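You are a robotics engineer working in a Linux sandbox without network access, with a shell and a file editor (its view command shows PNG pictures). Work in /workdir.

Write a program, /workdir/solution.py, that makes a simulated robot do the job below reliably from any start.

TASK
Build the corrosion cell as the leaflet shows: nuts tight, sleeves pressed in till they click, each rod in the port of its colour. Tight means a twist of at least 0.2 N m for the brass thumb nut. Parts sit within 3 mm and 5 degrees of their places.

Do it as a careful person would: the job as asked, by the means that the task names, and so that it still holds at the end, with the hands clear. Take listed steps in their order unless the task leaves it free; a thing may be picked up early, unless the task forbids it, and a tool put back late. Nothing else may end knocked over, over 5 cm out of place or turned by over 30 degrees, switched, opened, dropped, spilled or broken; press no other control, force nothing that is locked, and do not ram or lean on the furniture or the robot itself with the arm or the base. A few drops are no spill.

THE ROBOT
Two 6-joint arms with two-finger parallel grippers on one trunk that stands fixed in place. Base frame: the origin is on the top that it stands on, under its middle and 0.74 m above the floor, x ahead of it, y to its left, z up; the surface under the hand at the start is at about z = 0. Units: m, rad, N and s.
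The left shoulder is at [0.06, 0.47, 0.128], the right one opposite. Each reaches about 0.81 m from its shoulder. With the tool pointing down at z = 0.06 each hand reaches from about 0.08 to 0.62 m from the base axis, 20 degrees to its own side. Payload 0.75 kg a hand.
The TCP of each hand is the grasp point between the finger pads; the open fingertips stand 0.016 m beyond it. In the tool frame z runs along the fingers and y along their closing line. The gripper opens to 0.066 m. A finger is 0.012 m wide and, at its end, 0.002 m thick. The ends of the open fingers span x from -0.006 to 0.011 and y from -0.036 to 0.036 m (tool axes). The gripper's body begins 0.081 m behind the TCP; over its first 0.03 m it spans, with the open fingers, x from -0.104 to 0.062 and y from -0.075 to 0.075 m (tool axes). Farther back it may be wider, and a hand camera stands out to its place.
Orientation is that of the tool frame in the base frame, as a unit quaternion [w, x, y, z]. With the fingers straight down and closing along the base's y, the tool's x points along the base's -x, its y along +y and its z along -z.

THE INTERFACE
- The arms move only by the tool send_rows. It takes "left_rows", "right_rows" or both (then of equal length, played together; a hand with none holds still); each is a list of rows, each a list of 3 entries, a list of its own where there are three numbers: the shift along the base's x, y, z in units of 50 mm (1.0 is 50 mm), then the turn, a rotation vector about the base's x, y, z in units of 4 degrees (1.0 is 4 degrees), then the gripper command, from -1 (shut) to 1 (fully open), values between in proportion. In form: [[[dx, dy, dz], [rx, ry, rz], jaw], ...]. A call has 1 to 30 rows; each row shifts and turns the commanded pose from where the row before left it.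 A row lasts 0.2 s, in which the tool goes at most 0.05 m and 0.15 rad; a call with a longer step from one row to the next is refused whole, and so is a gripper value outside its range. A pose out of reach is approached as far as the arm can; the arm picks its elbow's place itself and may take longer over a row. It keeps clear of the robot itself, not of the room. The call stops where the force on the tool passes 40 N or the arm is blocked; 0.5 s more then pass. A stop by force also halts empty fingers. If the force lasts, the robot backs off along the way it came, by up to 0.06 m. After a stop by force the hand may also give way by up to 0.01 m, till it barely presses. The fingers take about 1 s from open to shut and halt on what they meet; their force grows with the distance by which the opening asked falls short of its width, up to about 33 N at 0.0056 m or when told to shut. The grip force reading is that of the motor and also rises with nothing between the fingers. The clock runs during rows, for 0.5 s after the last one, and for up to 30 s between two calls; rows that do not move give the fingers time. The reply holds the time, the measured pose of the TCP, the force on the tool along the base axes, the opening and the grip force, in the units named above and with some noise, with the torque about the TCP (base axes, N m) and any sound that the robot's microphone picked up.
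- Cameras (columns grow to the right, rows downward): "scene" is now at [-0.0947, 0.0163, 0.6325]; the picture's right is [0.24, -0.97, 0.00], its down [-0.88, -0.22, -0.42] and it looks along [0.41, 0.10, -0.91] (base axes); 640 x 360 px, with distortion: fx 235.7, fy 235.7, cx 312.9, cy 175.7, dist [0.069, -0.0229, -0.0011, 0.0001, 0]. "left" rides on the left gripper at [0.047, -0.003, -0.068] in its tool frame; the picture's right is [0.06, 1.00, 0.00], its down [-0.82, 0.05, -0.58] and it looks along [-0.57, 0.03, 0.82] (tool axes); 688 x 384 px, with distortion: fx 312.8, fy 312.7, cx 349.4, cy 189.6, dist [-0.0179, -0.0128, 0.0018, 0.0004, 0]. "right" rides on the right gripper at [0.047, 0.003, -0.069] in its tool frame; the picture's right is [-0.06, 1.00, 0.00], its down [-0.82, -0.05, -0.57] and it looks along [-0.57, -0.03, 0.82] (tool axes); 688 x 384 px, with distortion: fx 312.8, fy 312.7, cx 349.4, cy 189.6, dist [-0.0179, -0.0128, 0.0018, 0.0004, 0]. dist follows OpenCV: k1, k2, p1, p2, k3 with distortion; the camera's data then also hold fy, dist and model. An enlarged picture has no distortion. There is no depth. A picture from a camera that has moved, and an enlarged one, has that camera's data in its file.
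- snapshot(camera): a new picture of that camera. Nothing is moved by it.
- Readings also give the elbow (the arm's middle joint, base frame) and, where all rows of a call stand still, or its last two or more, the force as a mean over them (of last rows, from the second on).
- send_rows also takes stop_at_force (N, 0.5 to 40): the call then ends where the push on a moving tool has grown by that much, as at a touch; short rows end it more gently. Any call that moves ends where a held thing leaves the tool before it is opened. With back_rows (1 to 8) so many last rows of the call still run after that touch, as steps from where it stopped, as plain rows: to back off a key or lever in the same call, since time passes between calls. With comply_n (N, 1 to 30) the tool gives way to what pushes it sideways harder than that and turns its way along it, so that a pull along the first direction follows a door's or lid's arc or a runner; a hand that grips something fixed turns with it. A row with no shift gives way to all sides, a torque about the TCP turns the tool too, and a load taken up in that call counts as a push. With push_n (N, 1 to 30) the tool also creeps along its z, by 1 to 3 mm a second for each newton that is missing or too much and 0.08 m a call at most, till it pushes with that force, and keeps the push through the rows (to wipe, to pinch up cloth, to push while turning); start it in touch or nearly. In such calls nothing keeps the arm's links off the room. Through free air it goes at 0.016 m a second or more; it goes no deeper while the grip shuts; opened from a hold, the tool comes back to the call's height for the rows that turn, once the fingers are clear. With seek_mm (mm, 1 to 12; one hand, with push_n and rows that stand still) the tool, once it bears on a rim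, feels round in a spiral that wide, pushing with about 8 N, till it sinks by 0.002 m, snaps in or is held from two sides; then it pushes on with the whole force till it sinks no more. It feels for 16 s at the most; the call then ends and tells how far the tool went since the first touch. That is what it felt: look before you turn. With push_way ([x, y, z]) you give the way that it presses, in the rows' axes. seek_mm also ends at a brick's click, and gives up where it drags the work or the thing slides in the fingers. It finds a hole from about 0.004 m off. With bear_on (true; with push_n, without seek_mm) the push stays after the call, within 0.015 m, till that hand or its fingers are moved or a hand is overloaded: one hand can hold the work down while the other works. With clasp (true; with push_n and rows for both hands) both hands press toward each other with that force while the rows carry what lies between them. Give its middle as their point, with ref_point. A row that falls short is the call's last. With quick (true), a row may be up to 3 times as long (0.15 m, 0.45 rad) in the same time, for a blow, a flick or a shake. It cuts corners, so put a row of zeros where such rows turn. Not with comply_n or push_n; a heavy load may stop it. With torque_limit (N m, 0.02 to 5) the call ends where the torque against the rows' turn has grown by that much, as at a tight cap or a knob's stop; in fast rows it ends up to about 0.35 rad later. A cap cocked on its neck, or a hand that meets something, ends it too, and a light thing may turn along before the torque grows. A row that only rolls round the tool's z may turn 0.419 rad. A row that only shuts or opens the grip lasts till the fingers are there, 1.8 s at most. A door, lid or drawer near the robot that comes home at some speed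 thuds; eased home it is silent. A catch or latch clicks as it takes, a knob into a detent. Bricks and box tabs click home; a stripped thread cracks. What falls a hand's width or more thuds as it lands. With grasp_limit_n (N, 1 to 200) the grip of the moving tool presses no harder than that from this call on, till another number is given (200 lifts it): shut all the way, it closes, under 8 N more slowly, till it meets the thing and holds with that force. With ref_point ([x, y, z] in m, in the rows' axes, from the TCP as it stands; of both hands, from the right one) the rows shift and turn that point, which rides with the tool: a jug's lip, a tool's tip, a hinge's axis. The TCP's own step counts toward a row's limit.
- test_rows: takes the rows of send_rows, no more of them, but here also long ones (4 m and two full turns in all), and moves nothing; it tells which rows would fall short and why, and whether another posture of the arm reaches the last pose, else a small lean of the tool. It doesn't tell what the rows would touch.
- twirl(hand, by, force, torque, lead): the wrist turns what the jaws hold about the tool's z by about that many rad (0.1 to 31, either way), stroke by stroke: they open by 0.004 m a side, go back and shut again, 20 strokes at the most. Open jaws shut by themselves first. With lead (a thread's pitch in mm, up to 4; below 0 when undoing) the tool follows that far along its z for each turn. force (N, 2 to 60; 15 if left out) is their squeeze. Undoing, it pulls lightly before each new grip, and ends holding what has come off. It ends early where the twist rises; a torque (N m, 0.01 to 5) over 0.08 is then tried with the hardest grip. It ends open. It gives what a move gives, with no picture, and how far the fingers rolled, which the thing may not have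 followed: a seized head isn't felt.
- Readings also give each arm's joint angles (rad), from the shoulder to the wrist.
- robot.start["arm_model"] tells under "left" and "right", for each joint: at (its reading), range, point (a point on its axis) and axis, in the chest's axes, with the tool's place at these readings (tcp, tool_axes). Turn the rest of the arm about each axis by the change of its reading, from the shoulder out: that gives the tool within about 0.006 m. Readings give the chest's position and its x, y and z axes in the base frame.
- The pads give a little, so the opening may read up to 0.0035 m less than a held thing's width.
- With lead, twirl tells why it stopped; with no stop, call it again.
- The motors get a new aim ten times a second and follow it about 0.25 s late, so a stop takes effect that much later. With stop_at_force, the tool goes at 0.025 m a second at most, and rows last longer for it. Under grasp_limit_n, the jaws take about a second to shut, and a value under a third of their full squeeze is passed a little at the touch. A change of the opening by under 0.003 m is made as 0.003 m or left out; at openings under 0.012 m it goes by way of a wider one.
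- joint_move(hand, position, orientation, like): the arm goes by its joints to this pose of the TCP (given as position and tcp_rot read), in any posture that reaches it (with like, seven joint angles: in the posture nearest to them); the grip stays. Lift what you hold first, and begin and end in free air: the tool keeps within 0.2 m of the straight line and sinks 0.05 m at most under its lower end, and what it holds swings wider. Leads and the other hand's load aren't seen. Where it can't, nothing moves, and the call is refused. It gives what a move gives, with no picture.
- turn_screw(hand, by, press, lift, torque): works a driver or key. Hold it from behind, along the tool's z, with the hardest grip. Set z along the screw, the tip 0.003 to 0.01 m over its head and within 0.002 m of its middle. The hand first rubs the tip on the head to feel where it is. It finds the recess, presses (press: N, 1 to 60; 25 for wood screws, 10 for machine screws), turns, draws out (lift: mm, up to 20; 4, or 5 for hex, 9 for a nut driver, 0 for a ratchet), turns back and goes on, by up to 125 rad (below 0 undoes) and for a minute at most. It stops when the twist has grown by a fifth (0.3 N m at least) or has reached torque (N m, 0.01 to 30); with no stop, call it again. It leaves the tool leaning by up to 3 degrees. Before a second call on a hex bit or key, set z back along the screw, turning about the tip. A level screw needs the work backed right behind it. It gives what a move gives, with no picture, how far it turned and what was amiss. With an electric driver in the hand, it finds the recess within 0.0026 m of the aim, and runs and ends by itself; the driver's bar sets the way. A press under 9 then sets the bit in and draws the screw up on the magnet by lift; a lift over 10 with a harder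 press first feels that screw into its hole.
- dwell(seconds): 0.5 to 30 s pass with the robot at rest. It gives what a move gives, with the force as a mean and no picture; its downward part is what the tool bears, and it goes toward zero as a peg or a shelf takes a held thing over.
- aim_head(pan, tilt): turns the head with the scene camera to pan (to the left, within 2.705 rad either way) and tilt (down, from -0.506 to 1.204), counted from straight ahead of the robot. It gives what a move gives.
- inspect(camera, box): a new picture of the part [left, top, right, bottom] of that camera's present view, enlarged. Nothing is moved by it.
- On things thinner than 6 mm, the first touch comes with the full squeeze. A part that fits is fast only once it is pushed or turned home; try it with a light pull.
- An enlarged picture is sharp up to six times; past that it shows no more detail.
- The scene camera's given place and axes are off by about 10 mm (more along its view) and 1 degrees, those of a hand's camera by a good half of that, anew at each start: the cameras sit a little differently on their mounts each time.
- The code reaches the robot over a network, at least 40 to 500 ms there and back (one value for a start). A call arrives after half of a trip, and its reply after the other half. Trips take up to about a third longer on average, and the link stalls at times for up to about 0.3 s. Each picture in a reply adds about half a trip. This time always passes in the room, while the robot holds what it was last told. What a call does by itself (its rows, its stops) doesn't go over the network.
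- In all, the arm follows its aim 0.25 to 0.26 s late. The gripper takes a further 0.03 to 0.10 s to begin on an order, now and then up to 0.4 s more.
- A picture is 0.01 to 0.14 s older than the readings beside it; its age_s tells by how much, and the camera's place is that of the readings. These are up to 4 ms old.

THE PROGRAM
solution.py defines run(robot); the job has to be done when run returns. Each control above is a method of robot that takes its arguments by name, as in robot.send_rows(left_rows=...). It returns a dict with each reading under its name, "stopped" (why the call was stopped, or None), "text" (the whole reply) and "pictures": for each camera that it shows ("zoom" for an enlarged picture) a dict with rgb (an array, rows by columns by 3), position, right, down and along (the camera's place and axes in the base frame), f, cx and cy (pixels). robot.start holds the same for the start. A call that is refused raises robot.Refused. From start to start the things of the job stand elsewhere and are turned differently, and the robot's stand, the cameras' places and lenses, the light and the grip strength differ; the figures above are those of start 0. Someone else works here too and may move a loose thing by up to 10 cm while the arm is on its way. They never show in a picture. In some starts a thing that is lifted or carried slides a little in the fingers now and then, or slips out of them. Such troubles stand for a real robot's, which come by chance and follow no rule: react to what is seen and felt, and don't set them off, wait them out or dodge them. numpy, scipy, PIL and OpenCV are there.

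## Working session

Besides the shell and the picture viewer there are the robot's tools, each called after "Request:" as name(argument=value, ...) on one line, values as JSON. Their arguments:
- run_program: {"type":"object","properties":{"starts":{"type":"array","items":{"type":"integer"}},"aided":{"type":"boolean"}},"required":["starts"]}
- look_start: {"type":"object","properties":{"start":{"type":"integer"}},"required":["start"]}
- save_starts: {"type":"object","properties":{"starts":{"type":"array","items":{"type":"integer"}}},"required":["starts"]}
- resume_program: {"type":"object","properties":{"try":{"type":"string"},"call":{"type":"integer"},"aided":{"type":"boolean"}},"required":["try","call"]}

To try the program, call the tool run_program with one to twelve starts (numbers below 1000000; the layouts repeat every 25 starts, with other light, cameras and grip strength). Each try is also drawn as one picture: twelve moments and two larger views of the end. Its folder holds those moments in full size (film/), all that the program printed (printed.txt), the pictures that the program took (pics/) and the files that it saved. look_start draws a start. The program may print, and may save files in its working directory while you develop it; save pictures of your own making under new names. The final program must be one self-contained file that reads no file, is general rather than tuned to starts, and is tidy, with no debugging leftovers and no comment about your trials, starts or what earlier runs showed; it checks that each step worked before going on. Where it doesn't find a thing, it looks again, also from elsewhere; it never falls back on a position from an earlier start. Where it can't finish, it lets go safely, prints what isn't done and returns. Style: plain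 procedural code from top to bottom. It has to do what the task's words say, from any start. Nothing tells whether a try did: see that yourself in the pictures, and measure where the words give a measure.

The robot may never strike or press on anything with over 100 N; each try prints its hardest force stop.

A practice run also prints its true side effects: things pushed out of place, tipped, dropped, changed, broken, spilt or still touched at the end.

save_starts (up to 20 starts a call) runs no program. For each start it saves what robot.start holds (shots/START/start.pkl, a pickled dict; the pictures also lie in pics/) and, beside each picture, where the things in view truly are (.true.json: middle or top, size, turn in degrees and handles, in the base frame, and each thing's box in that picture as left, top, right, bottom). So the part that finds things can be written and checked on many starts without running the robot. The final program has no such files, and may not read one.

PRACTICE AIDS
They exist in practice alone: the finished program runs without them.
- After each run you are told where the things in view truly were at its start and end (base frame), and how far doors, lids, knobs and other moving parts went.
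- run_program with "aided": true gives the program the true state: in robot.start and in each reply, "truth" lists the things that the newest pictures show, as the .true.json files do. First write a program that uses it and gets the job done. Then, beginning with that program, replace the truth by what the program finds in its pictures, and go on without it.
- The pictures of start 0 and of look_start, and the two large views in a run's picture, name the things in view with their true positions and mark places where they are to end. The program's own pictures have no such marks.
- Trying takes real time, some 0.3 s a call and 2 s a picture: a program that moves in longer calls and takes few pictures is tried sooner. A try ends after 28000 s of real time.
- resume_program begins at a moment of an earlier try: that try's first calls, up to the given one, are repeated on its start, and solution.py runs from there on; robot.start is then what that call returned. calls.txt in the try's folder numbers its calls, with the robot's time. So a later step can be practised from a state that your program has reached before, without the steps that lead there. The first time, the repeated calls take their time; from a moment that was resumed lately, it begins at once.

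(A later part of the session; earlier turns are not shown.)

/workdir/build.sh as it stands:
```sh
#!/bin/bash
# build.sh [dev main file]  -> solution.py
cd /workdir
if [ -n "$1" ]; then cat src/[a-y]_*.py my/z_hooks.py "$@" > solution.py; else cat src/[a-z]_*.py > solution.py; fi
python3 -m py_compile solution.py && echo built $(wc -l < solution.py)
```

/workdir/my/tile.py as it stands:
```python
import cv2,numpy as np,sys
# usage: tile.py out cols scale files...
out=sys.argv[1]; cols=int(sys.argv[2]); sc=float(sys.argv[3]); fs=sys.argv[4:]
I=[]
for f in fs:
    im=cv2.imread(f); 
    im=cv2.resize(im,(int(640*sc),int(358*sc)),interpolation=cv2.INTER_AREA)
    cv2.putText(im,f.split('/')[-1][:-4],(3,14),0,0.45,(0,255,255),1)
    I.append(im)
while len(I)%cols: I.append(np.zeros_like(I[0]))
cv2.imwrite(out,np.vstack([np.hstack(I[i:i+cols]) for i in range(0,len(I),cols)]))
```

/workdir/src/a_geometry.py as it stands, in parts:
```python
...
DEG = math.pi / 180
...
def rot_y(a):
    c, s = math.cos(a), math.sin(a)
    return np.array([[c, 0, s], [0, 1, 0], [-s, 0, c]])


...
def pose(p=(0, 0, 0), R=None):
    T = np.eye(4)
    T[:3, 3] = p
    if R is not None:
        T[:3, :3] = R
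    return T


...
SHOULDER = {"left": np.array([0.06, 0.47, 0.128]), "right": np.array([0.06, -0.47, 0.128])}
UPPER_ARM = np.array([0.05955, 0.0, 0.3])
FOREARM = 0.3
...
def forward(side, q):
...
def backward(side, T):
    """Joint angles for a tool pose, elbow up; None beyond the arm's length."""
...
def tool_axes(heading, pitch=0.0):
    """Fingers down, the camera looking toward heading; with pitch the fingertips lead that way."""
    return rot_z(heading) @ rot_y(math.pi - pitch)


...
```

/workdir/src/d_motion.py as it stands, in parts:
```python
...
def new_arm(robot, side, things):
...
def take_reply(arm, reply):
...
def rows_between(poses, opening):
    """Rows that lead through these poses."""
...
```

```bash
cd /workdir && cat runs/017_start13/log.txt | sed "s/('stand'.*('nut'/('nut'/; s/, ('sleeve.*//; s/{'hand.*}//; s/was.*//" | cut -c1-200; python3 my/tile.py my/a.png 4 0.5 $(ls runs/017_start13/dbg/*.jpg | sed -n '1p;2p;5p;6p;9p;10p;13p;14p')
```

```text
[182|0] hand (-0.1 -0.9 26.0 | tilt 0.1 1.3 yaw 35.8) [1055.01  442.11 1281.12   27.55 1425.49  456.74] [ -6.5 -11.    2.1] [0.28, -0.25, -0.01] 0.0264
[183|360] hand (-0.5 -1.3 25.8 | tilt 0.2 1.4 yaw 35.7) [1055.38  441.79 1282.41   27.61 1426.6   458.66] [3.5 5.1 5.2] [-0.13, 0.28, 0.02] 0.0264
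[184|421]    > twirl  F [0.6, -0.2, 2.9] w 0.066 | fingers rolled: 5.253 / strokes: 4
[185|421] measure nut 1 (297.0 -57.2 109.3 | tilt -0.0 -0.1 yaw -0.0) 0.69 
[185|421] hand (1.3 0.9 19.7 | tilt 0.6 1.0 yaw -108.0) [1050.41  454.2  1282.73   36.9  1411.98 2960.49] [-0.28 -1.09  2.  ] [-0.1, 0.12, 0.03] 0.066
[187|421] scene 2 [('nut', [0.293, -0.053, 0.118], [0.11, 0.125], 121.0)
[188|494]    > twirl  F [-2.6, -3.6, -1.0] w 0.0624 | fingers rolled: 5.463 / strokes: 6
[189|494] measure nut 3 (296.7 -56.9 108.4 | tilt 0.1 -0.2 yaw -0.0) 0.64 
[189|494] hand (1.4 -0.9 17.6 | tilt 0.9 1.8 yaw -86.5) [1049.25  459.82 1281.2    34.8  1421.5  2585.55] [-3.07 -4.74 -0.82] [0.05, -0.07, 0.01] 0.0624
[190|494] scene 4 [('nut', [0.293, -0.053, 0.117], [0.109, 0.124], 171.0)
[191|570]    > twirl  F [-0.8, 0.9, 0.2] w 0.066 | fingers rolled: 1.745 / strokes: 3
[192|570] measure nut 5 (296.9 -57.2 108.0 | tilt 0.0 -0.1 yaw -0.0) 0.70 
[192|570] hand (-0.5 0.6 17.2 | tilt 1.7 2.1 yaw -111.7) [1049.81  470.57 1265.18   45.52 1439.01 3023.59] [0.05 1.34 1.03] [0.02, 0.06, -0.04] 0.066
[193|570] scene 6 [('nut', [0.293, -0.053, 0.116], [0.109, 0.124], 72.0)
[194|641]    > twirl  F [-0.9, -2.4, 0.7] w 0.066 | fingers rolled: 5.079 / strokes: 4
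[195|641] measure nut 7 (297.0 -56.9 107.0 | tilt -0.0 -0.1 yaw -0.0) 0.62 
[195|641] hand (1.7 0.6 19.9 | tilt 1.4 1.2 yaw -114.1) [1045.19  461.56 1270.46   47.01 1427.22 3061.42] [-1.08 -1.97  1.55] [0.06, 0.05, 0.0] 0.066
[196|641] scene 8 [('nut', [0.293, -0.053, 0.115], [0.108, 0.123], 147.0)
[197|706]    > twirl  F [-0.6, 1.0, 3.2] w 0.066 | fingers rolled: 1.065 / strokes: 3
[198|706] measure nut 9 (296.6 -57.1 106.4 | tilt 0.0 -0.1 yaw -0.0) 0.68 
[198|706] hand (-3.4 2.7 17.2 | tilt 2.0 1.2 yaw -97.3) [1052.23  464.32 1275.28   57.49 1424.79 2772.39] [-2.15 -0.64  3.41] [-0.18, 0.12, 0.0] 0.066
[199|706] scene 10 [('nut', [0.293, -0.053, 0.115], [0.108, 0.123], 88.0)
[200|780]    > twirl  F [2.5, 2.4, 1.6] w 0.0657 | fingers rolled: 3.002 / strokes: 4
[201|780] measure nut 11 (296.8 -56.5 106.8 | tilt -0.0 -0.1 yaw -0.0) 0.51 
[201|780] hand (1.0 -0.1 28.8 | tilt 1.9 1.1 yaw -102.6) [1041.58  455.02 1251.21   56.87 1455.63 2856.01] [1.81 2.7  1.61] [-0.11, 0.02, 0.01] 0.0657
[202|780] scene 12 [('nut', [0.293, -0.053, 0.115], [0.107, 0.122], -83.0)
[203|819]    > twirl  F [1.2, 4.0, -0.1] w 0.0264 | fingers rolled: 2.356 / strokes: 4 / stopped: the arm has no room for the strokes
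[204|819] measure nut 13 (296.9 -57.3 105.6 | tilt -0.0 0.0 yaw -0.0) 0.75 
[204|819] hand (1.5 -0.0 30.6 | tilt 2.1 1.1 yaw -114.4) [1039.41  457.01 1242.2    60.02 1464.62 3058.54] [ 1.2  4.  -0.1] [-0.1, -0.02, 0.06] 0.0264
[205|819] scene 14 [('nut', [0.293, -0.053, 0.114], [0.107, 0.122], 146.0)
[205|819] STATE nuttight call 205
```

View /workdir/my/a.png

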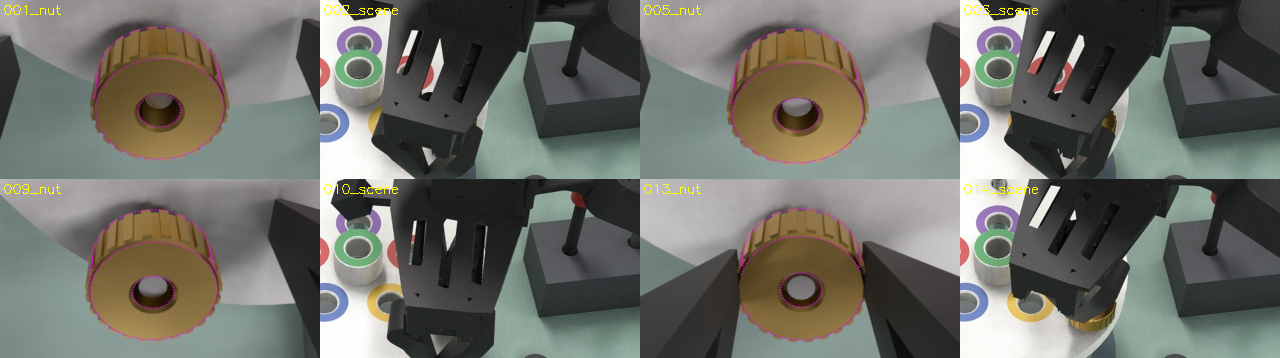

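```bash
cd /workdir
cat > my/x10.py <<'EOF'
def run(robot):
    out=[]; arms={s:new_arm(robot,s,[]) for s in SHOULDER}
    cmd={}
    for s,a in arms.items():
        F=forward(s,a['q']); cmd[s]=backward(s,pose(F[:3,3],tool_axes(0))); out.append((s,'start',cmd[s].copy(),a['q'].copy()))
    def go(goal,n=None):
        m=n or max(3,max(int(abs(goal[s]-cmd[s]).max()/0.07)+1 for s in cmd)); R={}
        for s in cmd:
            R[s]=rows_between([forward(s,cmd[s]+(goal[s]-cmd[s])*t) for t in np.linspace(0,1,m+1)],0.066); cmd[s]=goal[s].copy()
        k=max(map(len,R.values()))
        for s in R: R[s]+= [[[0,0,0],[0,0,0],1]]*(k-len(R[s]))
        for i in range(0,k,30): r=robot.send_rows(left_rows=R['left'][i:i+30],right_rows=R['right'][i:i+30]); assert not r['stopped'],r['stopped']
        for a in arms.values(): take_reply(a,r)
    def post(r,z,p,h): return {s:backward(s,pose(SHOULDER[s]*(1,1,0)+(r,0,z),tool_axes(h,p*DEG))) for s in cmd}
    go({s:cmd[s]+(0,-0.3,0,0,0,0) for s in cmd})
    for r,z,p,h in [(.3,.33,0,0),(.2,.2,0,0),(.28,.2,0,1.5),(.36,.2,0,-1.5),(.44,.2,0,0),(.5,.2,0,2.5),(.5,.2,20,0),(.56,.22,20,0),(.62,.2,35,0),(.56,.28,30,0),(.45,.2,25,1.3),(.45,.2,25,-1.3),(.35,.2,-15,0),(.35,.25,40,0)]:
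        g=post(r,z,p,h); go(g)
        for sg in (1,-1):
            d=sg*np.array([1,1,-1,1,1,1])*0.05
            go({s:g[s]+d for s in g},3); go(g,8)
            for s in g: out.append((s,sg,g[s].copy(),arms[s]['q'].copy()))
    _pk.dump(out,open('sag.pkl','wb'))
EOF
./build.sh my/x10.py
```

```text
built 1076
```

Request:
run_program(starts=[4,13,1], aided=true)

```text
start 4: the program ran to its end; ended at 191 s after 75 calls; force stops 0; side effects: none; picture: runs/018_start4/film.png
truly, at the start (base frame, m): cell stand middle [0.242, -0.028, 0.06], turned -92.0 degrees; glass jar middle [0.167, 0.173, 0.041], turned -104.0 degrees; orange rim gasket middle [0.354, 0.145, 0.006], turned -102.0 degrees; white cell lid middle [0.286, 0.358, 0.014], turned 43.0 degrees; green specimen rod middle [0.388, -0.201, 0.077], turned -89.0 degrees; purple gas tube middle [0.389, -0.293, 0.068], turned -89.0 degrees; red graphite rod middle [0.385, -0.063, 0.068], turned -89.0 degrees; red graphite rod middle [0.388, -0.247, 0.068], turned -89.0 degrees; blue reference electrode middle [0.387, -0.155, 0.068], turned -89.0 degrees; yellow temperature probe middle [0.386, -0.109, 0.068], turned -89.0 degrees; brass thumb nut middle [0.309, -0.187, 0.008], turned -150.0 degrees; brass thumb nut middle [0.378, -0.375, 0.008], turned 164.0 degrees; brass thumb nut middle [0.168, -0.333, 0.008], turned 53.0 degrees; black port sleeve middle [0.126, -0.077, 0.012], turned 99.0 degrees; black port sleeve middle [0.393, -0.506, 0.012], turned -110.0 degrees; black port sleeve middle [0.547, -0.245, 0.012], turned 79.0 degrees
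truly, at the end (base frame, m): cell stand middle [0.242, -0.028, 0.06], turned -92.0 degrees; glass jar middle [0.167, 0.173, 0.041], turned -104.0 degrees; orange rim gasket middle [0.354, 0.145, 0.006], turned -102.0 degrees; white cell lid middle [0.286, 0.358, 0.014], turned 43.0 degrees; green specimen rod middle [0.388, -0.201, 0.077], turned -89.0 degrees; purple gas tube middle [0.389, -0.293, 0.068], turned -89.0 degrees; red graphite rod middle [0.385, -0.063, 0.068], turned -89.0 degrees; red graphite rod middle [0.388, -0.247, 0.068], turned -89.0 degrees; blue reference electrode middle [0.387, -0.155, 0.068], turned -89.0 degrees; yellow temperature probe middle [0.386, -0.109, 0.068], turned -89.0 degrees; brass thumb nut middle [0.309, -0.187, 0.008], turned -150.0 degrees; brass thumb nut middle [0.378, -0.375, 0.008], turned 164.0 degrees; brass thumb nut middle [0.168, -0.333, 0.008], turned 53.0 degrees; black port sleeve middle [0.126, -0.077, 0.012], turned 99.0 degrees; black port sleeve middle [0.393, -0.506, 0.012], turned -110.0 degrees; black port sleeve middle [0.547, -0.245, 0.012], turned 79.0 degrees

start 13: the program ran to its end; ended at 195 s after 75 calls; force stops 0; side effects: none; picture: runs/018_start13/film.png
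truly, at the start (base frame, m): cell stand middle [0.33, 0.0, 0.06], turned -90.0 degrees; glass jar middle [0.15, 0.142, 0.041], turned -61.0 degrees; orange rim gasket middle [0.391, 0.158, 0.006], turned -80.0 degrees; white cell lid middle [0.369, 0.351, 0.014], turned -45.0 degrees; green specimen rod middle [0.413, -0.28, 0.077], turned -82.0 degrees; purple gas tube middle [0.426, -0.371, 0.068], turned -82.0 degrees; red graphite rod middle [0.393, -0.143, 0.068], turned -82.0 degrees; red graphite rod middle [0.419, -0.325, 0.068], turned -82.0 degrees; blue reference electrode middle [0.406, -0.234, 0.068], turned -82.0 degrees; yellow temperature probe middle [0.4, -0.189, 0.068], turned -82.0 degrees; brass thumb nut middle [0.453, 0.028, 0.008], turned -74.0 degrees; brass thumb nut middle [0.568, -0.234, 0.008], turned -37.0 degrees; brass thumb nut middle [0.305, -0.174, 0.008], turned 173.0 degrees; black port sleeve middle [0.155, -0.004, 0.012], turned 126.0 degrees; black port sleeve middle [0.276, -0.385, 0.012], turned 156.0 degrees; black port sleeve middle [0.276, -0.29, 0.012], turned 116.0 degrees
truly, at the end (base frame, m): cell stand middle [0.33, 0.0, 0.06], turned -90.0 degrees; glass jar middle [0.15, 0.142, 0.041], turned -61.0 degrees; orange rim gasket middle [0.391, 0.158, 0.006], turned -80.0 degrees; white cell lid middle [0.369, 0.351, 0.014], turned -45.0 degrees; green specimen rod middle [0.413, -0.28, 0.077], turned -82.0 degrees; purple gas tube middle [0.426, -0.371, 0.068], turned -82.0 degrees; red graphite rod middle [0.393, -0.143, 0.068], turned -82.0 degrees; red graphite rod middle [0.419, -0.325, 0.068], turned -82.0 degrees; blue reference electrode middle [0.406, -0.234, 0.068], turned -82.0 degrees; yellow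 temperature probe middle [0.4, -0.189, 0.068], turned -82.0 degrees; brass thumb nut middle [0.453, 0.028, 0.008], turned -74.0 degrees; brass thumb nut middle [0.568, -0.234, 0.008], turned -37.0 degrees; brass thumb nut middle [0.305, -0.174, 0.008], turned 173.0 degrees; black port sleeve middle [0.155, -0.004, 0.012], turned 126.0 degrees; black port sleeve middle [0.276, -0.385, 0.012], turned 156.0 degrees; black port sleeve middle [0.276, -0.29, 0.012], turned 116.0 degrees

start 1: the program ran to its end; ended at 197 s after 75 calls; force stops 0; side effects: none; picture: runs/018_start1/film.png
truly, at the start (base frame, m): cell stand middle [0.174, -0.001, 0.06], turned -103.0 degrees; glass jar middle [0.088, 0.167, 0.041], turned -83.0 degrees; orange rim gasket middle [0.25, 0.191, 0.006], turned -68.0 degrees; white cell lid middle [0.233, 0.389, 0.014], turned 152.0 degrees; green specimen rod middle [0.293, -0.315, 0.077], turned -86.0 degrees; purple gas tube middle [0.299, -0.407, 0.068], turned -86.0 degrees; red graphite rod middle [0.285, -0.177, 0.068], turned -86.0 degrees; red graphite rod middle [0.296, -0.361, 0.068], turned -86.0 degrees; blue reference electrode middle [0.29, -0.269, 0.068], turned -86.0 degrees; yellow temperature probe middle [0.287, -0.223, 0.068], turned -86.0 degrees; brass thumb nut middle [0.062, -0.158, 0.008], turned -109.0 degrees; brass thumb nut middle [0.225, -0.471, 0.008], turned -143.0 degrees; brass thumb nut middle [0.128, -0.179, 0.008], turned 120.0 degrees; black port sleeve middle [0.109, -0.322, 0.012], turned 56.0 degrees; black port sleeve middle [0.316, -0.041, 0.012], turned -126.0 degrees; black port sleeve middle [0.152, -0.13, 0.012], turned -1.0 degrees
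truly, at the end (base frame, m): cell stand middle [0.174, -0.001, 0.06], turned -103.0 degrees; glass jar middle [0.088, 0.167, 0.041], turned -83.0 degrees; orange rim gasket middle [0.25, 0.191, 0.006], turned -68.0 degrees; white cell lid middle [0.233, 0.389, 0.014], turned 152.0 degrees; green specimen rod middle [0.293, -0.315, 0.077], turned -86.0 degrees; purple gas tube middle [0.299, -0.407, 0.068], turned -86.0 degrees; red graphite rod middle [0.285, -0.177, 0.068], turned -86.0 degrees; red graphite rod middle [0.296, -0.361, 0.068], turned -86.0 degrees; blue reference electrode middle [0.29, -0.269, 0.068], turned -86.0 degrees; yellow temperature probe middle [0.287, -0.223, 0.068], turned -86.0 degrees; brass thumb nut middle [0.062, -0.158, 0.008], turned -109.0 degrees; brass thumb nut middle [0.225, -0.471, 0.008], turned -143.0 degrees; brass thumb nut middle [0.128, -0.179, 0.008], turned 120.0 degrees; black port sleeve middle [0.109, -0.322, 0.012], turned 56.0 degrees; black port sleeve middle [0.316, -0.041, 0.012], turned -126.0 degrees; black port sleeve middle [0.152, -0.13, 0.012], turned -1.0 degrees
```

```bash
cd /workdir && cat > my/t8.py <<'EOF'
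exec(open('/workdir/my/dev.py').read())
np.set_printoptions(precision=1)
def levers(q):
    T=forward('left',np.r_[0,q[1:]]); e=rot_y(q[1])@UPPER_ARM; f=math.sin(q[1]+q[2])*FOREARM; h=T[:3,2]*0.1
    return e[0],f,h[0]
for r in (4,13,1):
    D=pickle.load(open('/workdir/runs/018_start%d/sag.pkl'%r,'rb'))
    for side in SHOULDER:
        d=[x for x in D if x[0]==side]; M=[];H=[];Q=[]
        for a,b in zip(d[1::2],d[2::2]):
            M.append((a[3]+b[3])/2-a[2]); H.append((a[3]-b[3])/2*[1,1,-1,1,1,1]); Q.append(a[2])
        M,H=np.array(M)*1e3,np.array(H)*1e3
        if r==13 and side=='right':
            for q,m,h in zip(Q,M,H): print(np.array(levers(q))*100,m,h)
        Lv=np.array([levers(q) for q in Q]); t1=(Lv@[1,0.62,0.3]); t2=Lv@[0,1,0.5]
        f=lambda t,y: np.r_[np.polyfit(t,y,1),np.std(y-np.polyval(np.polyfit(t,y,1),t))]
        print(r,side,'start',(d[0][3]-d[0][2])*1e3,'sag sh',f(t1,M[:,1]),'el',f(t2,M[:,2]),'wr',f(Lv[:,2],M[:,4]),'| fr',H.mean(0),'sh',f(t1,H[:,1]),'el',f(t2,H[:,2]))
EOF
python3 my/t8.py
```

```text
4 left start [ -0.9   9.5 -11.    1.5  15.3   0.7] sag sh [74.  -5.   2.5] el [172.4 -61.9   5.1] wr [-38.   16.8   3.1] | fr [ 1.6 12.9  9.3  3.1  5.1  0.7] sh [32.9  3.6  1.6] el [16.1  4.3  2.6]
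4 right start [-0.   9.1 -9.3  0.  14.  -3.1] sag sh [66.8 -0.7  2.3] el [121.4 -46.8   4.5] wr [-18.9  15.6   4. ] | fr [ 1.3 13.  10.4  4.7  6.   1.1] sh [36.   2.9  2. ] el [-4.8 11.9  2.7]
13 left start [  0.9   9.2 -10.4  -1.5  15.    0.9] sag sh [71.3 -3.2  5.3] el [ 310.3 -108.     9.3] wr [-92.8  19.8   7.2] | fr [ 1.7 13.3  8.8  4.1  4.6  1.7] sh [36.7  3.   1.8] el [55.3 -8.1  3.5]
[ 1.6 28.4  0. ] [ -0.8  16.  -15.3   0.   18.5  -3.1] [ 2.3  8.4  4.6  1.5  1.5 -1.5]
[-9.9 29.9  0. ] [-2.3  1.9 -9.7  0.8 21.6 -4.6] [2.3 5.4 3.8 3.8 1.5 3.1]
[-1.8 29.8 -0. ] [ -2.3   6.7 -12.4   1.5  21.   -7.9] [2.3 9.2 5.4 3.1 3.8 0. ]
[ 6.1 29.9  0. ] [  2.3  17.9 -16.1  -4.6  22.   -2.1] [ 2.3 10.   3.8  3.1  3.8  0.8]
[14. 30.  0.] [  0.8  18.1 -10.4  -2.3  16.1  -3.1] [ 3.8 16.9 10.   2.3  6.1  0. ]
[20.3 29.7 -0. ] [ -2.3  26.6 -23.1   4.6  25.6  -5. ] [ 0.8 15.3  6.9  3.1  5.4  0. ]
[13.2 30.   3.4] [-1.5 15.4 -4.1  2.3 14.2 -7.7] [ 3.1 14.6  9.2  5.4  6.9  0. ]
[19.5 29.7  3.4] [  1.5  22.6 -10.5  -3.8  14.8  -3.1] [ 1.5 16.1  6.9  3.8  3.1  0. ]
[20.6 30.   5.7] [ 3.1 18.7 -4.3 -3.1 14.3  0. ] [ 4.6 13.8  2.3  1.5  0.   3.1]
[16.8 29.2  5. ] [  2.3  25.8 -16.5  -4.6  16.5  -0.8] [ 2.3 18.4 13.   3.1  7.7  3.8]
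[13.6 29.9  0.3] [ 0.9 16.5 -6.9  0.2 13.5  1.4] [ 4.6 12.3  4.6  1.5  3.8  5.4]
[13.6 29.9  0.3] [  2.2  20.3 -12.3  -1.7  21.1 -11.4] [ 3.1 13.   3.8  3.1  2.3  1.5]
[10.3 29.9 -2.6] [ 3.1 15.  -9.7 -2.3 13.6 -0.8] [ 1.5 13.8  7.7  2.3  7.7  0.8]
[-7.8 29.9  6.4] [  6.9   6.2  -3.7 -13.   12.2  13. ] [3.8 7.7 9.2 0.8 5.4 2.3]
13 right start [  0.    9.5 -11.5   0.   15.8  -3.1] sag sh [61.8 -1.2  3.2] el [210.4 -75.3   4.4] wr [-71.8  18.6   3.5] | fr [ 2.7 12.5  6.5  2.7  4.2  1.4] sh [33.5  3.   1.6] el [52.9 -9.6  2.8]
1 left start [ -0.9   9.  -10.1   1.5  14.9  -0.9] sag sh [75.2 -0.5  3.7] el [140.6 -58.7   7. ] wr [-40.   16.5   4.9] | fr [ 1.9 13.8  8.3  3.   5.4  1.9] sh [36.7  3.5  1.6] el [-64.9  28.1   3. ]
1 right start [-0.   8.8 -8.3  0.  13.3 -3.1] sag sh [64.3 -0.2  2.4] el [ 11.7 -11.4   3.8] wr [14.7 15.   3.8] | fr [ 1.4 11.9  7.3  3.1  2.8  2.7] sh [27.2  4.3  2.1] el [ 76.7 -16.1   3.1]
```

```bash
cd /workdir && cat build.sh && wc -l src/*.py my/*.py
```

```text
#!/bin/bash
# build.sh [dev main file]  -> solution.py
cd /workdir
if [ -n "$1" ]; then cat src/[a-y]_*.py my/z_hooks.py "$@" > solution.py; else cat src/[a-z]_*.py > solution.py; fi
python3 -m py_compile solution.py && echo built $(wc -l < solution.py)
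  147 src/a_geometry.py
  146 src/b_parts.py
  198 src/c_vision.py
  201 src/d_motion.py
  141 src/e_look.py
  176 src/f_handle.py
   21 my/dev.py
   71 my/devlib.py
   27 my/fing0.py
   32 my/fing1.py
   33 my/kin.py
   66 my/lidba.py
   41 my/meas1.py
   13 my/meas2.py
   19 my/meas3.py
   11 my/mont.py
    8 my/show.py
   11 my/t1.py
   22 my/t2.py
   15 my/t3.py
   42 my/t4.py
   10 my/t5.py
    6 my/t6.py
    8 my/t7.py
   17 my/t8.py
   11 my/tile.py
   26 my/vis0.py
   17 my/x1.py
   22 my/x10.py
   23 my/x2.py
   20 my/x3.py
    9 my/x4.py
   16 my/x5.py
   19 my/x6.py
   15 my/x7.py
   17 my/x8.py
   12 my/x9.py
   38 my/x_common.py
   45 my/z_hooks.py
 1772 total
```

```bash
cd /workdir && cat src/a_geometry.py src/b_parts.py
```

```text
"""Builds the corrosion cell: jar, gasket, lid, thumb nuts, port sleeves and rods.

The scene camera finds the parts roughly. Each hand camera is calibrated against
its own fingers and a large part, and then measures every part and every seat by
fitting a model of its edges. Poses are 4 x 4 matrices in the base frame.
"""
import math

import cv2
import numpy as np
from scipy.spatial.transform import Rotation

MM = 0.001
DEG = math.pi / 180
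UP = np.array([0.0, 0.0, 1.0])


# ---------------------------------------------------------------- poses

def rot_y(a):
    c, s = math.cos(a), math.sin(a)
    return np.array([[c, 0, s], [0, 1, 0], [-s, 0, c]])


def rot_z(a):
    c, s = math.cos(a), math.sin(a)
    return np.array([[c, -s, 0], [s, c, 0], [0, 0, 1]])


def rot_exp(w):
    return cv2.Rodrigues(np.array(w, float))[0]


def rot_log(R):
    return Rotation.from_matrix(R).as_rotvec()


def pose(p=(0, 0, 0), R=None):
    T = np.eye(4)
    T[:3, 3] = p
    if R is not None:
        T[:3, :3] = R
    return T


def inverse(T):
    return pose(-T[:3, :3].T @ T[:3, 3], T[:3, :3].T)


def apply(T, points):
    return np.asarray(points) @ T[:3, :3].T + T[:3, 3]


def shifted(T, d):
    return pose(T[:3, 3] + d, T[:3, :3])


def raised(T, height):
    return shifted(T, height * UP)


def nudged(T, x):
    """T shifted by x[:3] and turned by x[3:] in its own axes."""
    return T @ pose(x[:3], rot_exp(x[3:6]))


def difference(A, B):
    """The nudge that takes pose A to pose B."""
    D = inverse(A) @ B
    return np.r_[D[:3, 3], rot_log(D[:3, :3])]


def upright(x, y, z=0.0, yaw=0.0):
    return pose((x, y, z), rot_z(yaw))


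def yaw_of(T):
    return math.atan2(T[1, 0] - T[0, 1], T[0, 0] + T[1, 1])


def tilt_of(T):
    return math.acos(min(1.0, max(-1.0, T[2, 2])))


def wrap(a):
    return (a + math.pi) % (2 * math.pi) - math.pi


def polar(radius, angle):
    return radius * math.cos(angle), radius * math.sin(angle)


def length(v):
    return float(np.linalg.norm(v))


def apart(A, B):
    """Level distance between two poses."""
    return length(A[:2, 3] - B[:2, 3])


# ---------------------------------------------------------------- the arms

SHOULDER = {"left": np.array([0.06, 0.47, 0.128]), "right": np.array([0.06, -0.47, 0.128])}
UPPER_ARM = np.array([0.05955, 0.0, 0.3])
FOREARM = 0.3
HAND = 0.1997
JOINT_LOW = np.array([-3.05, -1.81, 0.2, -3.05, -1.83, -3.05])
JOINT_HIGH = np.array([3.05, 1.22, 3.1, 3.05, 2.199, 3.05])
CAMERA_MOUNT = {
    side: pose((0.047, -0.0027 * s, -0.0688), rot_z(-3.44 * DEG * s) @ rot_y(-0.6125) @ rot_z(math.pi / 2))
    for side, s in (("left", 1), ("right", -1))}


def forward(side, q):
    R = rot_z(q[0]) @ rot_y(q[1])
    p = SHOULDER[side] + R @ UPPER_ARM
    R = R @ rot_y(q[2])
    p = p + R[:, 2] * FOREARM
    R = R @ rot_z(q[3]) @ rot_y(q[4]) @ rot_z(q[5])
    return pose(p + R[:, 2] * HAND, R)


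def backward(side, T):
    """Joint angles for a tool pose, elbow up; None beyond the arm's length."""
    w = T[:3, 3] - T[:3, 2] * HAND - SHOULDER[side]
    upper, crook = length(UPPER_ARM), math.atan2(UPPER_ARM[0], UPPER_ARM[2])
    c = (w @ w - upper ** 2 - FOREARM ** 2) / (2 * upper * FOREARM)
    if abs(c) > 1:
        return None
    bend = math.acos(c)
    waist = math.atan2(w[1], w[0])
    lean = math.atan2(math.hypot(w[0], w[1]), w[2]) - math.atan2(FOREARM * math.sin(bend), upper + FOREARM * c)
    M = (rot_z(waist) @ rot_y(lean + bend)).T @ T[:3, :3]
    return np.array([waist, lean - crook, bend + crook, math.atan2(M[1, 2], M[0, 2]),
                     math.acos(min(1.0, max(-1.0, M[2, 2]))), math.atan2(M[2, 1], -M[2, 0])])


def tool_axes(heading, pitch=0.0):
    """Fingers down, the camera looking toward heading; with pitch the fingertips lead that way."""
    return rot_z(heading) @ rot_y(math.pi - pitch)


def bearing(side, p):
    return math.atan2(p[1] - SHOULDER[side][1], p[0] - SHOULDER[side][0])


# ---------------------------------------------------------------- the parts
# Sizes in mm, from the middle of each part's foot.

STUDS = [polar(65, a * DEG) for a in (0, 125, -125)]
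PORTS = [("green", (0, 0, 28.2))] + [
    (colour, polar(33, a * DEG) + (10.0,))
    for colour, a in (("red", 72), ("red", 288), ("yellow", 216), ("blue", 144), ("purple", 0))]
SPIGOT = 9 * MM


def part_model(rims, flanks, solids, tubes=None, faint=6.0):
    """Edges to be seen, and tubes (x, y, z0, z1, outer radius, inner radius) to keep clear of."""
    tubes = [s + (-99,) for s in solids] if tubes is None else tubes
    rims, flanks, solids, tubes = ([tuple(v * MM for v in e) for e in es] for es in (rims, flanks, solids, tubes))
    return {"rims": rims, "flanks": flanks, "solids": solids, "tubes": np.array(tubes), "faint": faint,
            "middle": float(np.mean([r[2] for r in rims])), "top": max(t[3] for t in tubes),
            "radius": max(math.hypot(t[0], t[1]) + t[4] for t in tubes)}


def rod_model(shaft):
    return part_model([(0, 0, shaft + 23.8, 7.9), (0, 0, shaft + 0.2, 7.9), (0, 0, 0.6, 3.9)],
                      [(0, 0, shaft + 1, shaft + 23, 8), (0, 0, 2, shaft - 2, 4)],
                      [(0, 0, 0, shaft, 3.9), (0, 0, shaft, shaft + 24, 7.9), (0, 0, shaft + 24, shaft + 34, 2.5)])


MODELS = {
    "stand": part_model([(0, 0, 15.4, 77.4), (0, 0, 15.4, 52)] + [(x, y, 120, 3) for x, y in STUDS],
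                        [(x, y, 22, 116, 3.95) for x, y in STUDS],
                        [(0, 0, 0, 15.4, 77.4)] + [(x, y, 0, 119, 3.95) for x, y in STUDS], faint=5.0),
    "jar": part_model([(0, 0, 81.5, 50), (0, 0, 81.5, 47.1), (0, 0, 0.3, 50), (0, 0, 3, 47.1)],
                      [(0, 0, 5, 78, 50)], [], [(0, 0, 0, 82, 50, 47), (0, 0, 0, 3, 50, -99)], faint=2.5),
    "gasket": part_model([(0, 0, 10.9, 55.8), (0, 0, 10.9, 43.8)], [], [], [(0, 0, 0, 11, 56, 44)]),
    "lid": part_model([(0, 0, 10, 78.1), (0, 0, 28.2, 13.7)] + [(x, y, 10, 13.83) for _, (x, y, _) in PORTS[1:]]
                      + [(x, y, 9.5, 4.5) for x, y in STUDS], [],
                      [(0, 0, 0, 9.5, 78), (0, 0, 0, 28.2, 13.9)]),
    "nut": part_model([(0, 0, 16, 13.0), (0, 0, 15.2, 4.3), (0, 0, 4.5, 13.5)], [(0, 0, 5.5, 14.5, 13.5)],
                      [(0, 0, 4.5, 15, 13.0), (0, 0, 0, 4.5, 8)], [(0, 0, 0, 16, 13.8, -99)]),
    "sleeve": part_model([(0, 0, 22.4, 10.45), (0, 0, 22.1, 4.3), (0, 0, 9.3, 10.45), (0, 0, 0.5, 6.7)],
                         [(0, 0, 10, 21.5, 10.5), (0, 0, 3, 8, 7)], [(0, 0, 9, 22.4, 10.35), (0, 0, 1.5, 9, 6.9)]),
    "rod": rod_model(89),
    "long rod": rod_model(107),
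}

# How each part is gripped: the height of the pinch on the part, how far the fingertips reach
# past it, its distance from the part's axis, the width there, and the opening before.
GRIPS = {kind: dict(zip(("height", "depth", "aside", "width", "opening"), np.array(values) * MM)) for kind, values in {
    "jar": (70, 10, 48.5, 3, 24), "gasket": (6.5, 4, 50, 12, 26), "lid": (20.5, 6, 0, 28, 44),
    "nut": (11, 6, 0, 27, 42), "sleeve": (17, 5, 0, 21, 35), "rod": (103, 8, 0, 16, 28),
    "long rod": (121, 8, 0, 16, 28)}.items()}


# ---------------------------------------------------------------- keeping clear

FULL_OPENING = 66 * MM
TIP = np.array([2.5, 0.0, 16.0]) * MM
FINGER_EDGES = np.array([[(7.5, 1.73, 16), (14.91, 17.79, -20)], [(7.5, -0.08, 16), (-2.5, -0.08, 16)],
                         [(-2.5, -0.08, 16), (-18.71, 4.6, -30)]]) * MM


def finger_section(h):
    """Least and most x and y of a shut finger, h mm behind its tip."""
    return -2.5 - 0.352 * h, 7.5 + 0.21 * h + 0.4 * max(0, h - 48), 0.1 * h, min(1.7 + 0.446 * h, 14 + 0.13 * h)


def lattice(x0, x1, y0, y1, z0, z1, step):
    axes = [np.linspace(a, b, int(math.ceil((b - a) / step)) + 1) for a, b in ((x0, x1), (y0, y1), (z0, z1))]
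    return np.stack(np.meshgrid(*axes), -1).reshape(-1, 3)


def padded(points, margin):
    return np.c_[points, np.full(len(points), margin)] * MM


FINGER_POINTS = np.vstack([padded(lattice(*finger_section(h), 16 - h, 16 - h, 5 + 0.1 * h), 0.06 * h)
                           for h in (0, 5, 11, 18, 26, 35, 45, 55, 66, 78)])
BODY_POINTS = np.vstack([
    padded(lattice(-18, 18, -68, 68, -84, -71, 13), 11), padded(lattice(-20, 10, -12, 12, -190, -100, 30), 24),
    padded(lattice(34, 54, 0, 0, -79, -79, 10), 18), padded(lattice(-92, -48, -12, 12, -122, -106, 24), 21)])


def hand_points(opening):
    """Balls (x, y, z, radius) that cover the gripper, in the tool's frame."""
    finger = FINGER_POINTS + (0, opening / 2, 0, 0)
    return np.vstack([finger, finger * (1, -1, 1, 1), BODY_POINTS])


def load_points(kind, grip):
    """Balls that cover a part held at this pose in the tool's frame."""
    points = []
    for x, y, z0, z1, radius, _ in MODELS[kind]["tubes"]:
        a = np.linspace(0, 2 * math.pi, 24 if radius > 0.02 else 6, endpoint=False)
        for z in np.linspace(z0, z1, 2 + int((z1 - z0) / 0.015)):
            points.append(np.c_[x + radius * np.cos(a), y + radius * np.sin(a), np.full(len(a), z)])
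    points = apply(grip, np.vstack(points))
    return np.c_[points, np.full(len(points), 0.005)]


def obstacles(things, without=()):
    """Upright tubes and boxes (pose, half sizes) for the robot's own stand and the things on the bench."""
    tubes = [(0, 0, 0, 0.03, 0.055, -1), (0, 0, 0, 0.13, 0.045, -1)]
    for x, y, _ in SHOULDER.values():
        tubes += [(x, y, 0, 0.02, 0.112, -1), (x, y, 0, 0.16, 0.062, -1)]
    boxes = [(pose((-0.08, 0, 0.36), rot_y(-0.31)), (0.035, 0.035, 0.3))]
    for thing in things:
        T = thing["pose"]
        if any(thing is other for other in without) or T is None:
            continue
        if thing["kind"] == "leaflet":
            boxes.append((T @ pose((0.088, 0, 0.125), rot_y(0.548)), (0.012, 0.22, 0.158)))
            boxes.append((T @ pose((0.14, 0, 0.04)), (0.08, 0.21, 0.05)))
        elif thing["kind"] == "rack":
            boxes.append((T @ pose((0, 0, 0.02)), (0.021, 0.139, 0.023)))
        else:
            for x, y, z0, z1, outer, inner in MODELS[thing["kind"]]["tubes"]:
                low, high = apply(T, [(x, y, z0), (x, y, z1)])
                if tilt_of(T) < 0.3:
                    tubes.append((*(low[:2] + high[:2]) / 2, low[2], high[2], outer, inner))
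                else:
                    boxes.append((pose((low + high) / 2, T[:3, :3]), (outer, outer, (z1 - z0) / 2)))
    return np.array(tubes), boxes


def distances(points, around):
    """Distance from each point to the nearest obstacle, the bench's top included."""
    tubes, boxes = around
    r = np.hypot(points[:, :1] - tubes[:, 0], points[:, 1:2] - tubes[:, 1])
    a = np.maximum(r - tubes[:, 4], tubes[:, 5] - r)
    b = np.maximum(points[:, 2:3] - tubes[:, 3], tubes[:, 2] - points[:, 2:3])
    nearest = np.where((a > 0) & (b > 0), np.hypot(a, b), np.maximum(a, b)).min(1)
    for T, half in boxes:
        e = abs((points - T[:3, 3]) @ T[:3, :3]) - half
        nearest = np.minimum(nearest, np.linalg.norm(np.maximum(e, 0), axis=1) + np.minimum(e.max(1), 0))
    return nearest


def clearance(side, q, T, balls, around):
    """The least gap between the obstacles and the forearm at q or the balls of the hand at T."""
    R = rot_z(q[0]) @ rot_y(q[1])
    elbow = SHOULDER[side] + R @ UPPER_ARM
    forearm = elbow + np.outer((0, 0.1, 0.15, 0.2, 0.25, 0.3), (R @ rot_y(q[2]))[:, 2])
    points = np.vstack([apply(T, balls[:, :3]), forearm])
    radii = np.r_[balls[:, 3], np.full(len(forearm), 0.042)]
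    over_bench = (points[:, 2] - radii + np.where(radii < 0.003, 0.006, 0)).min()
    return min(over_bench, (distances(points, around) - radii).min())
```

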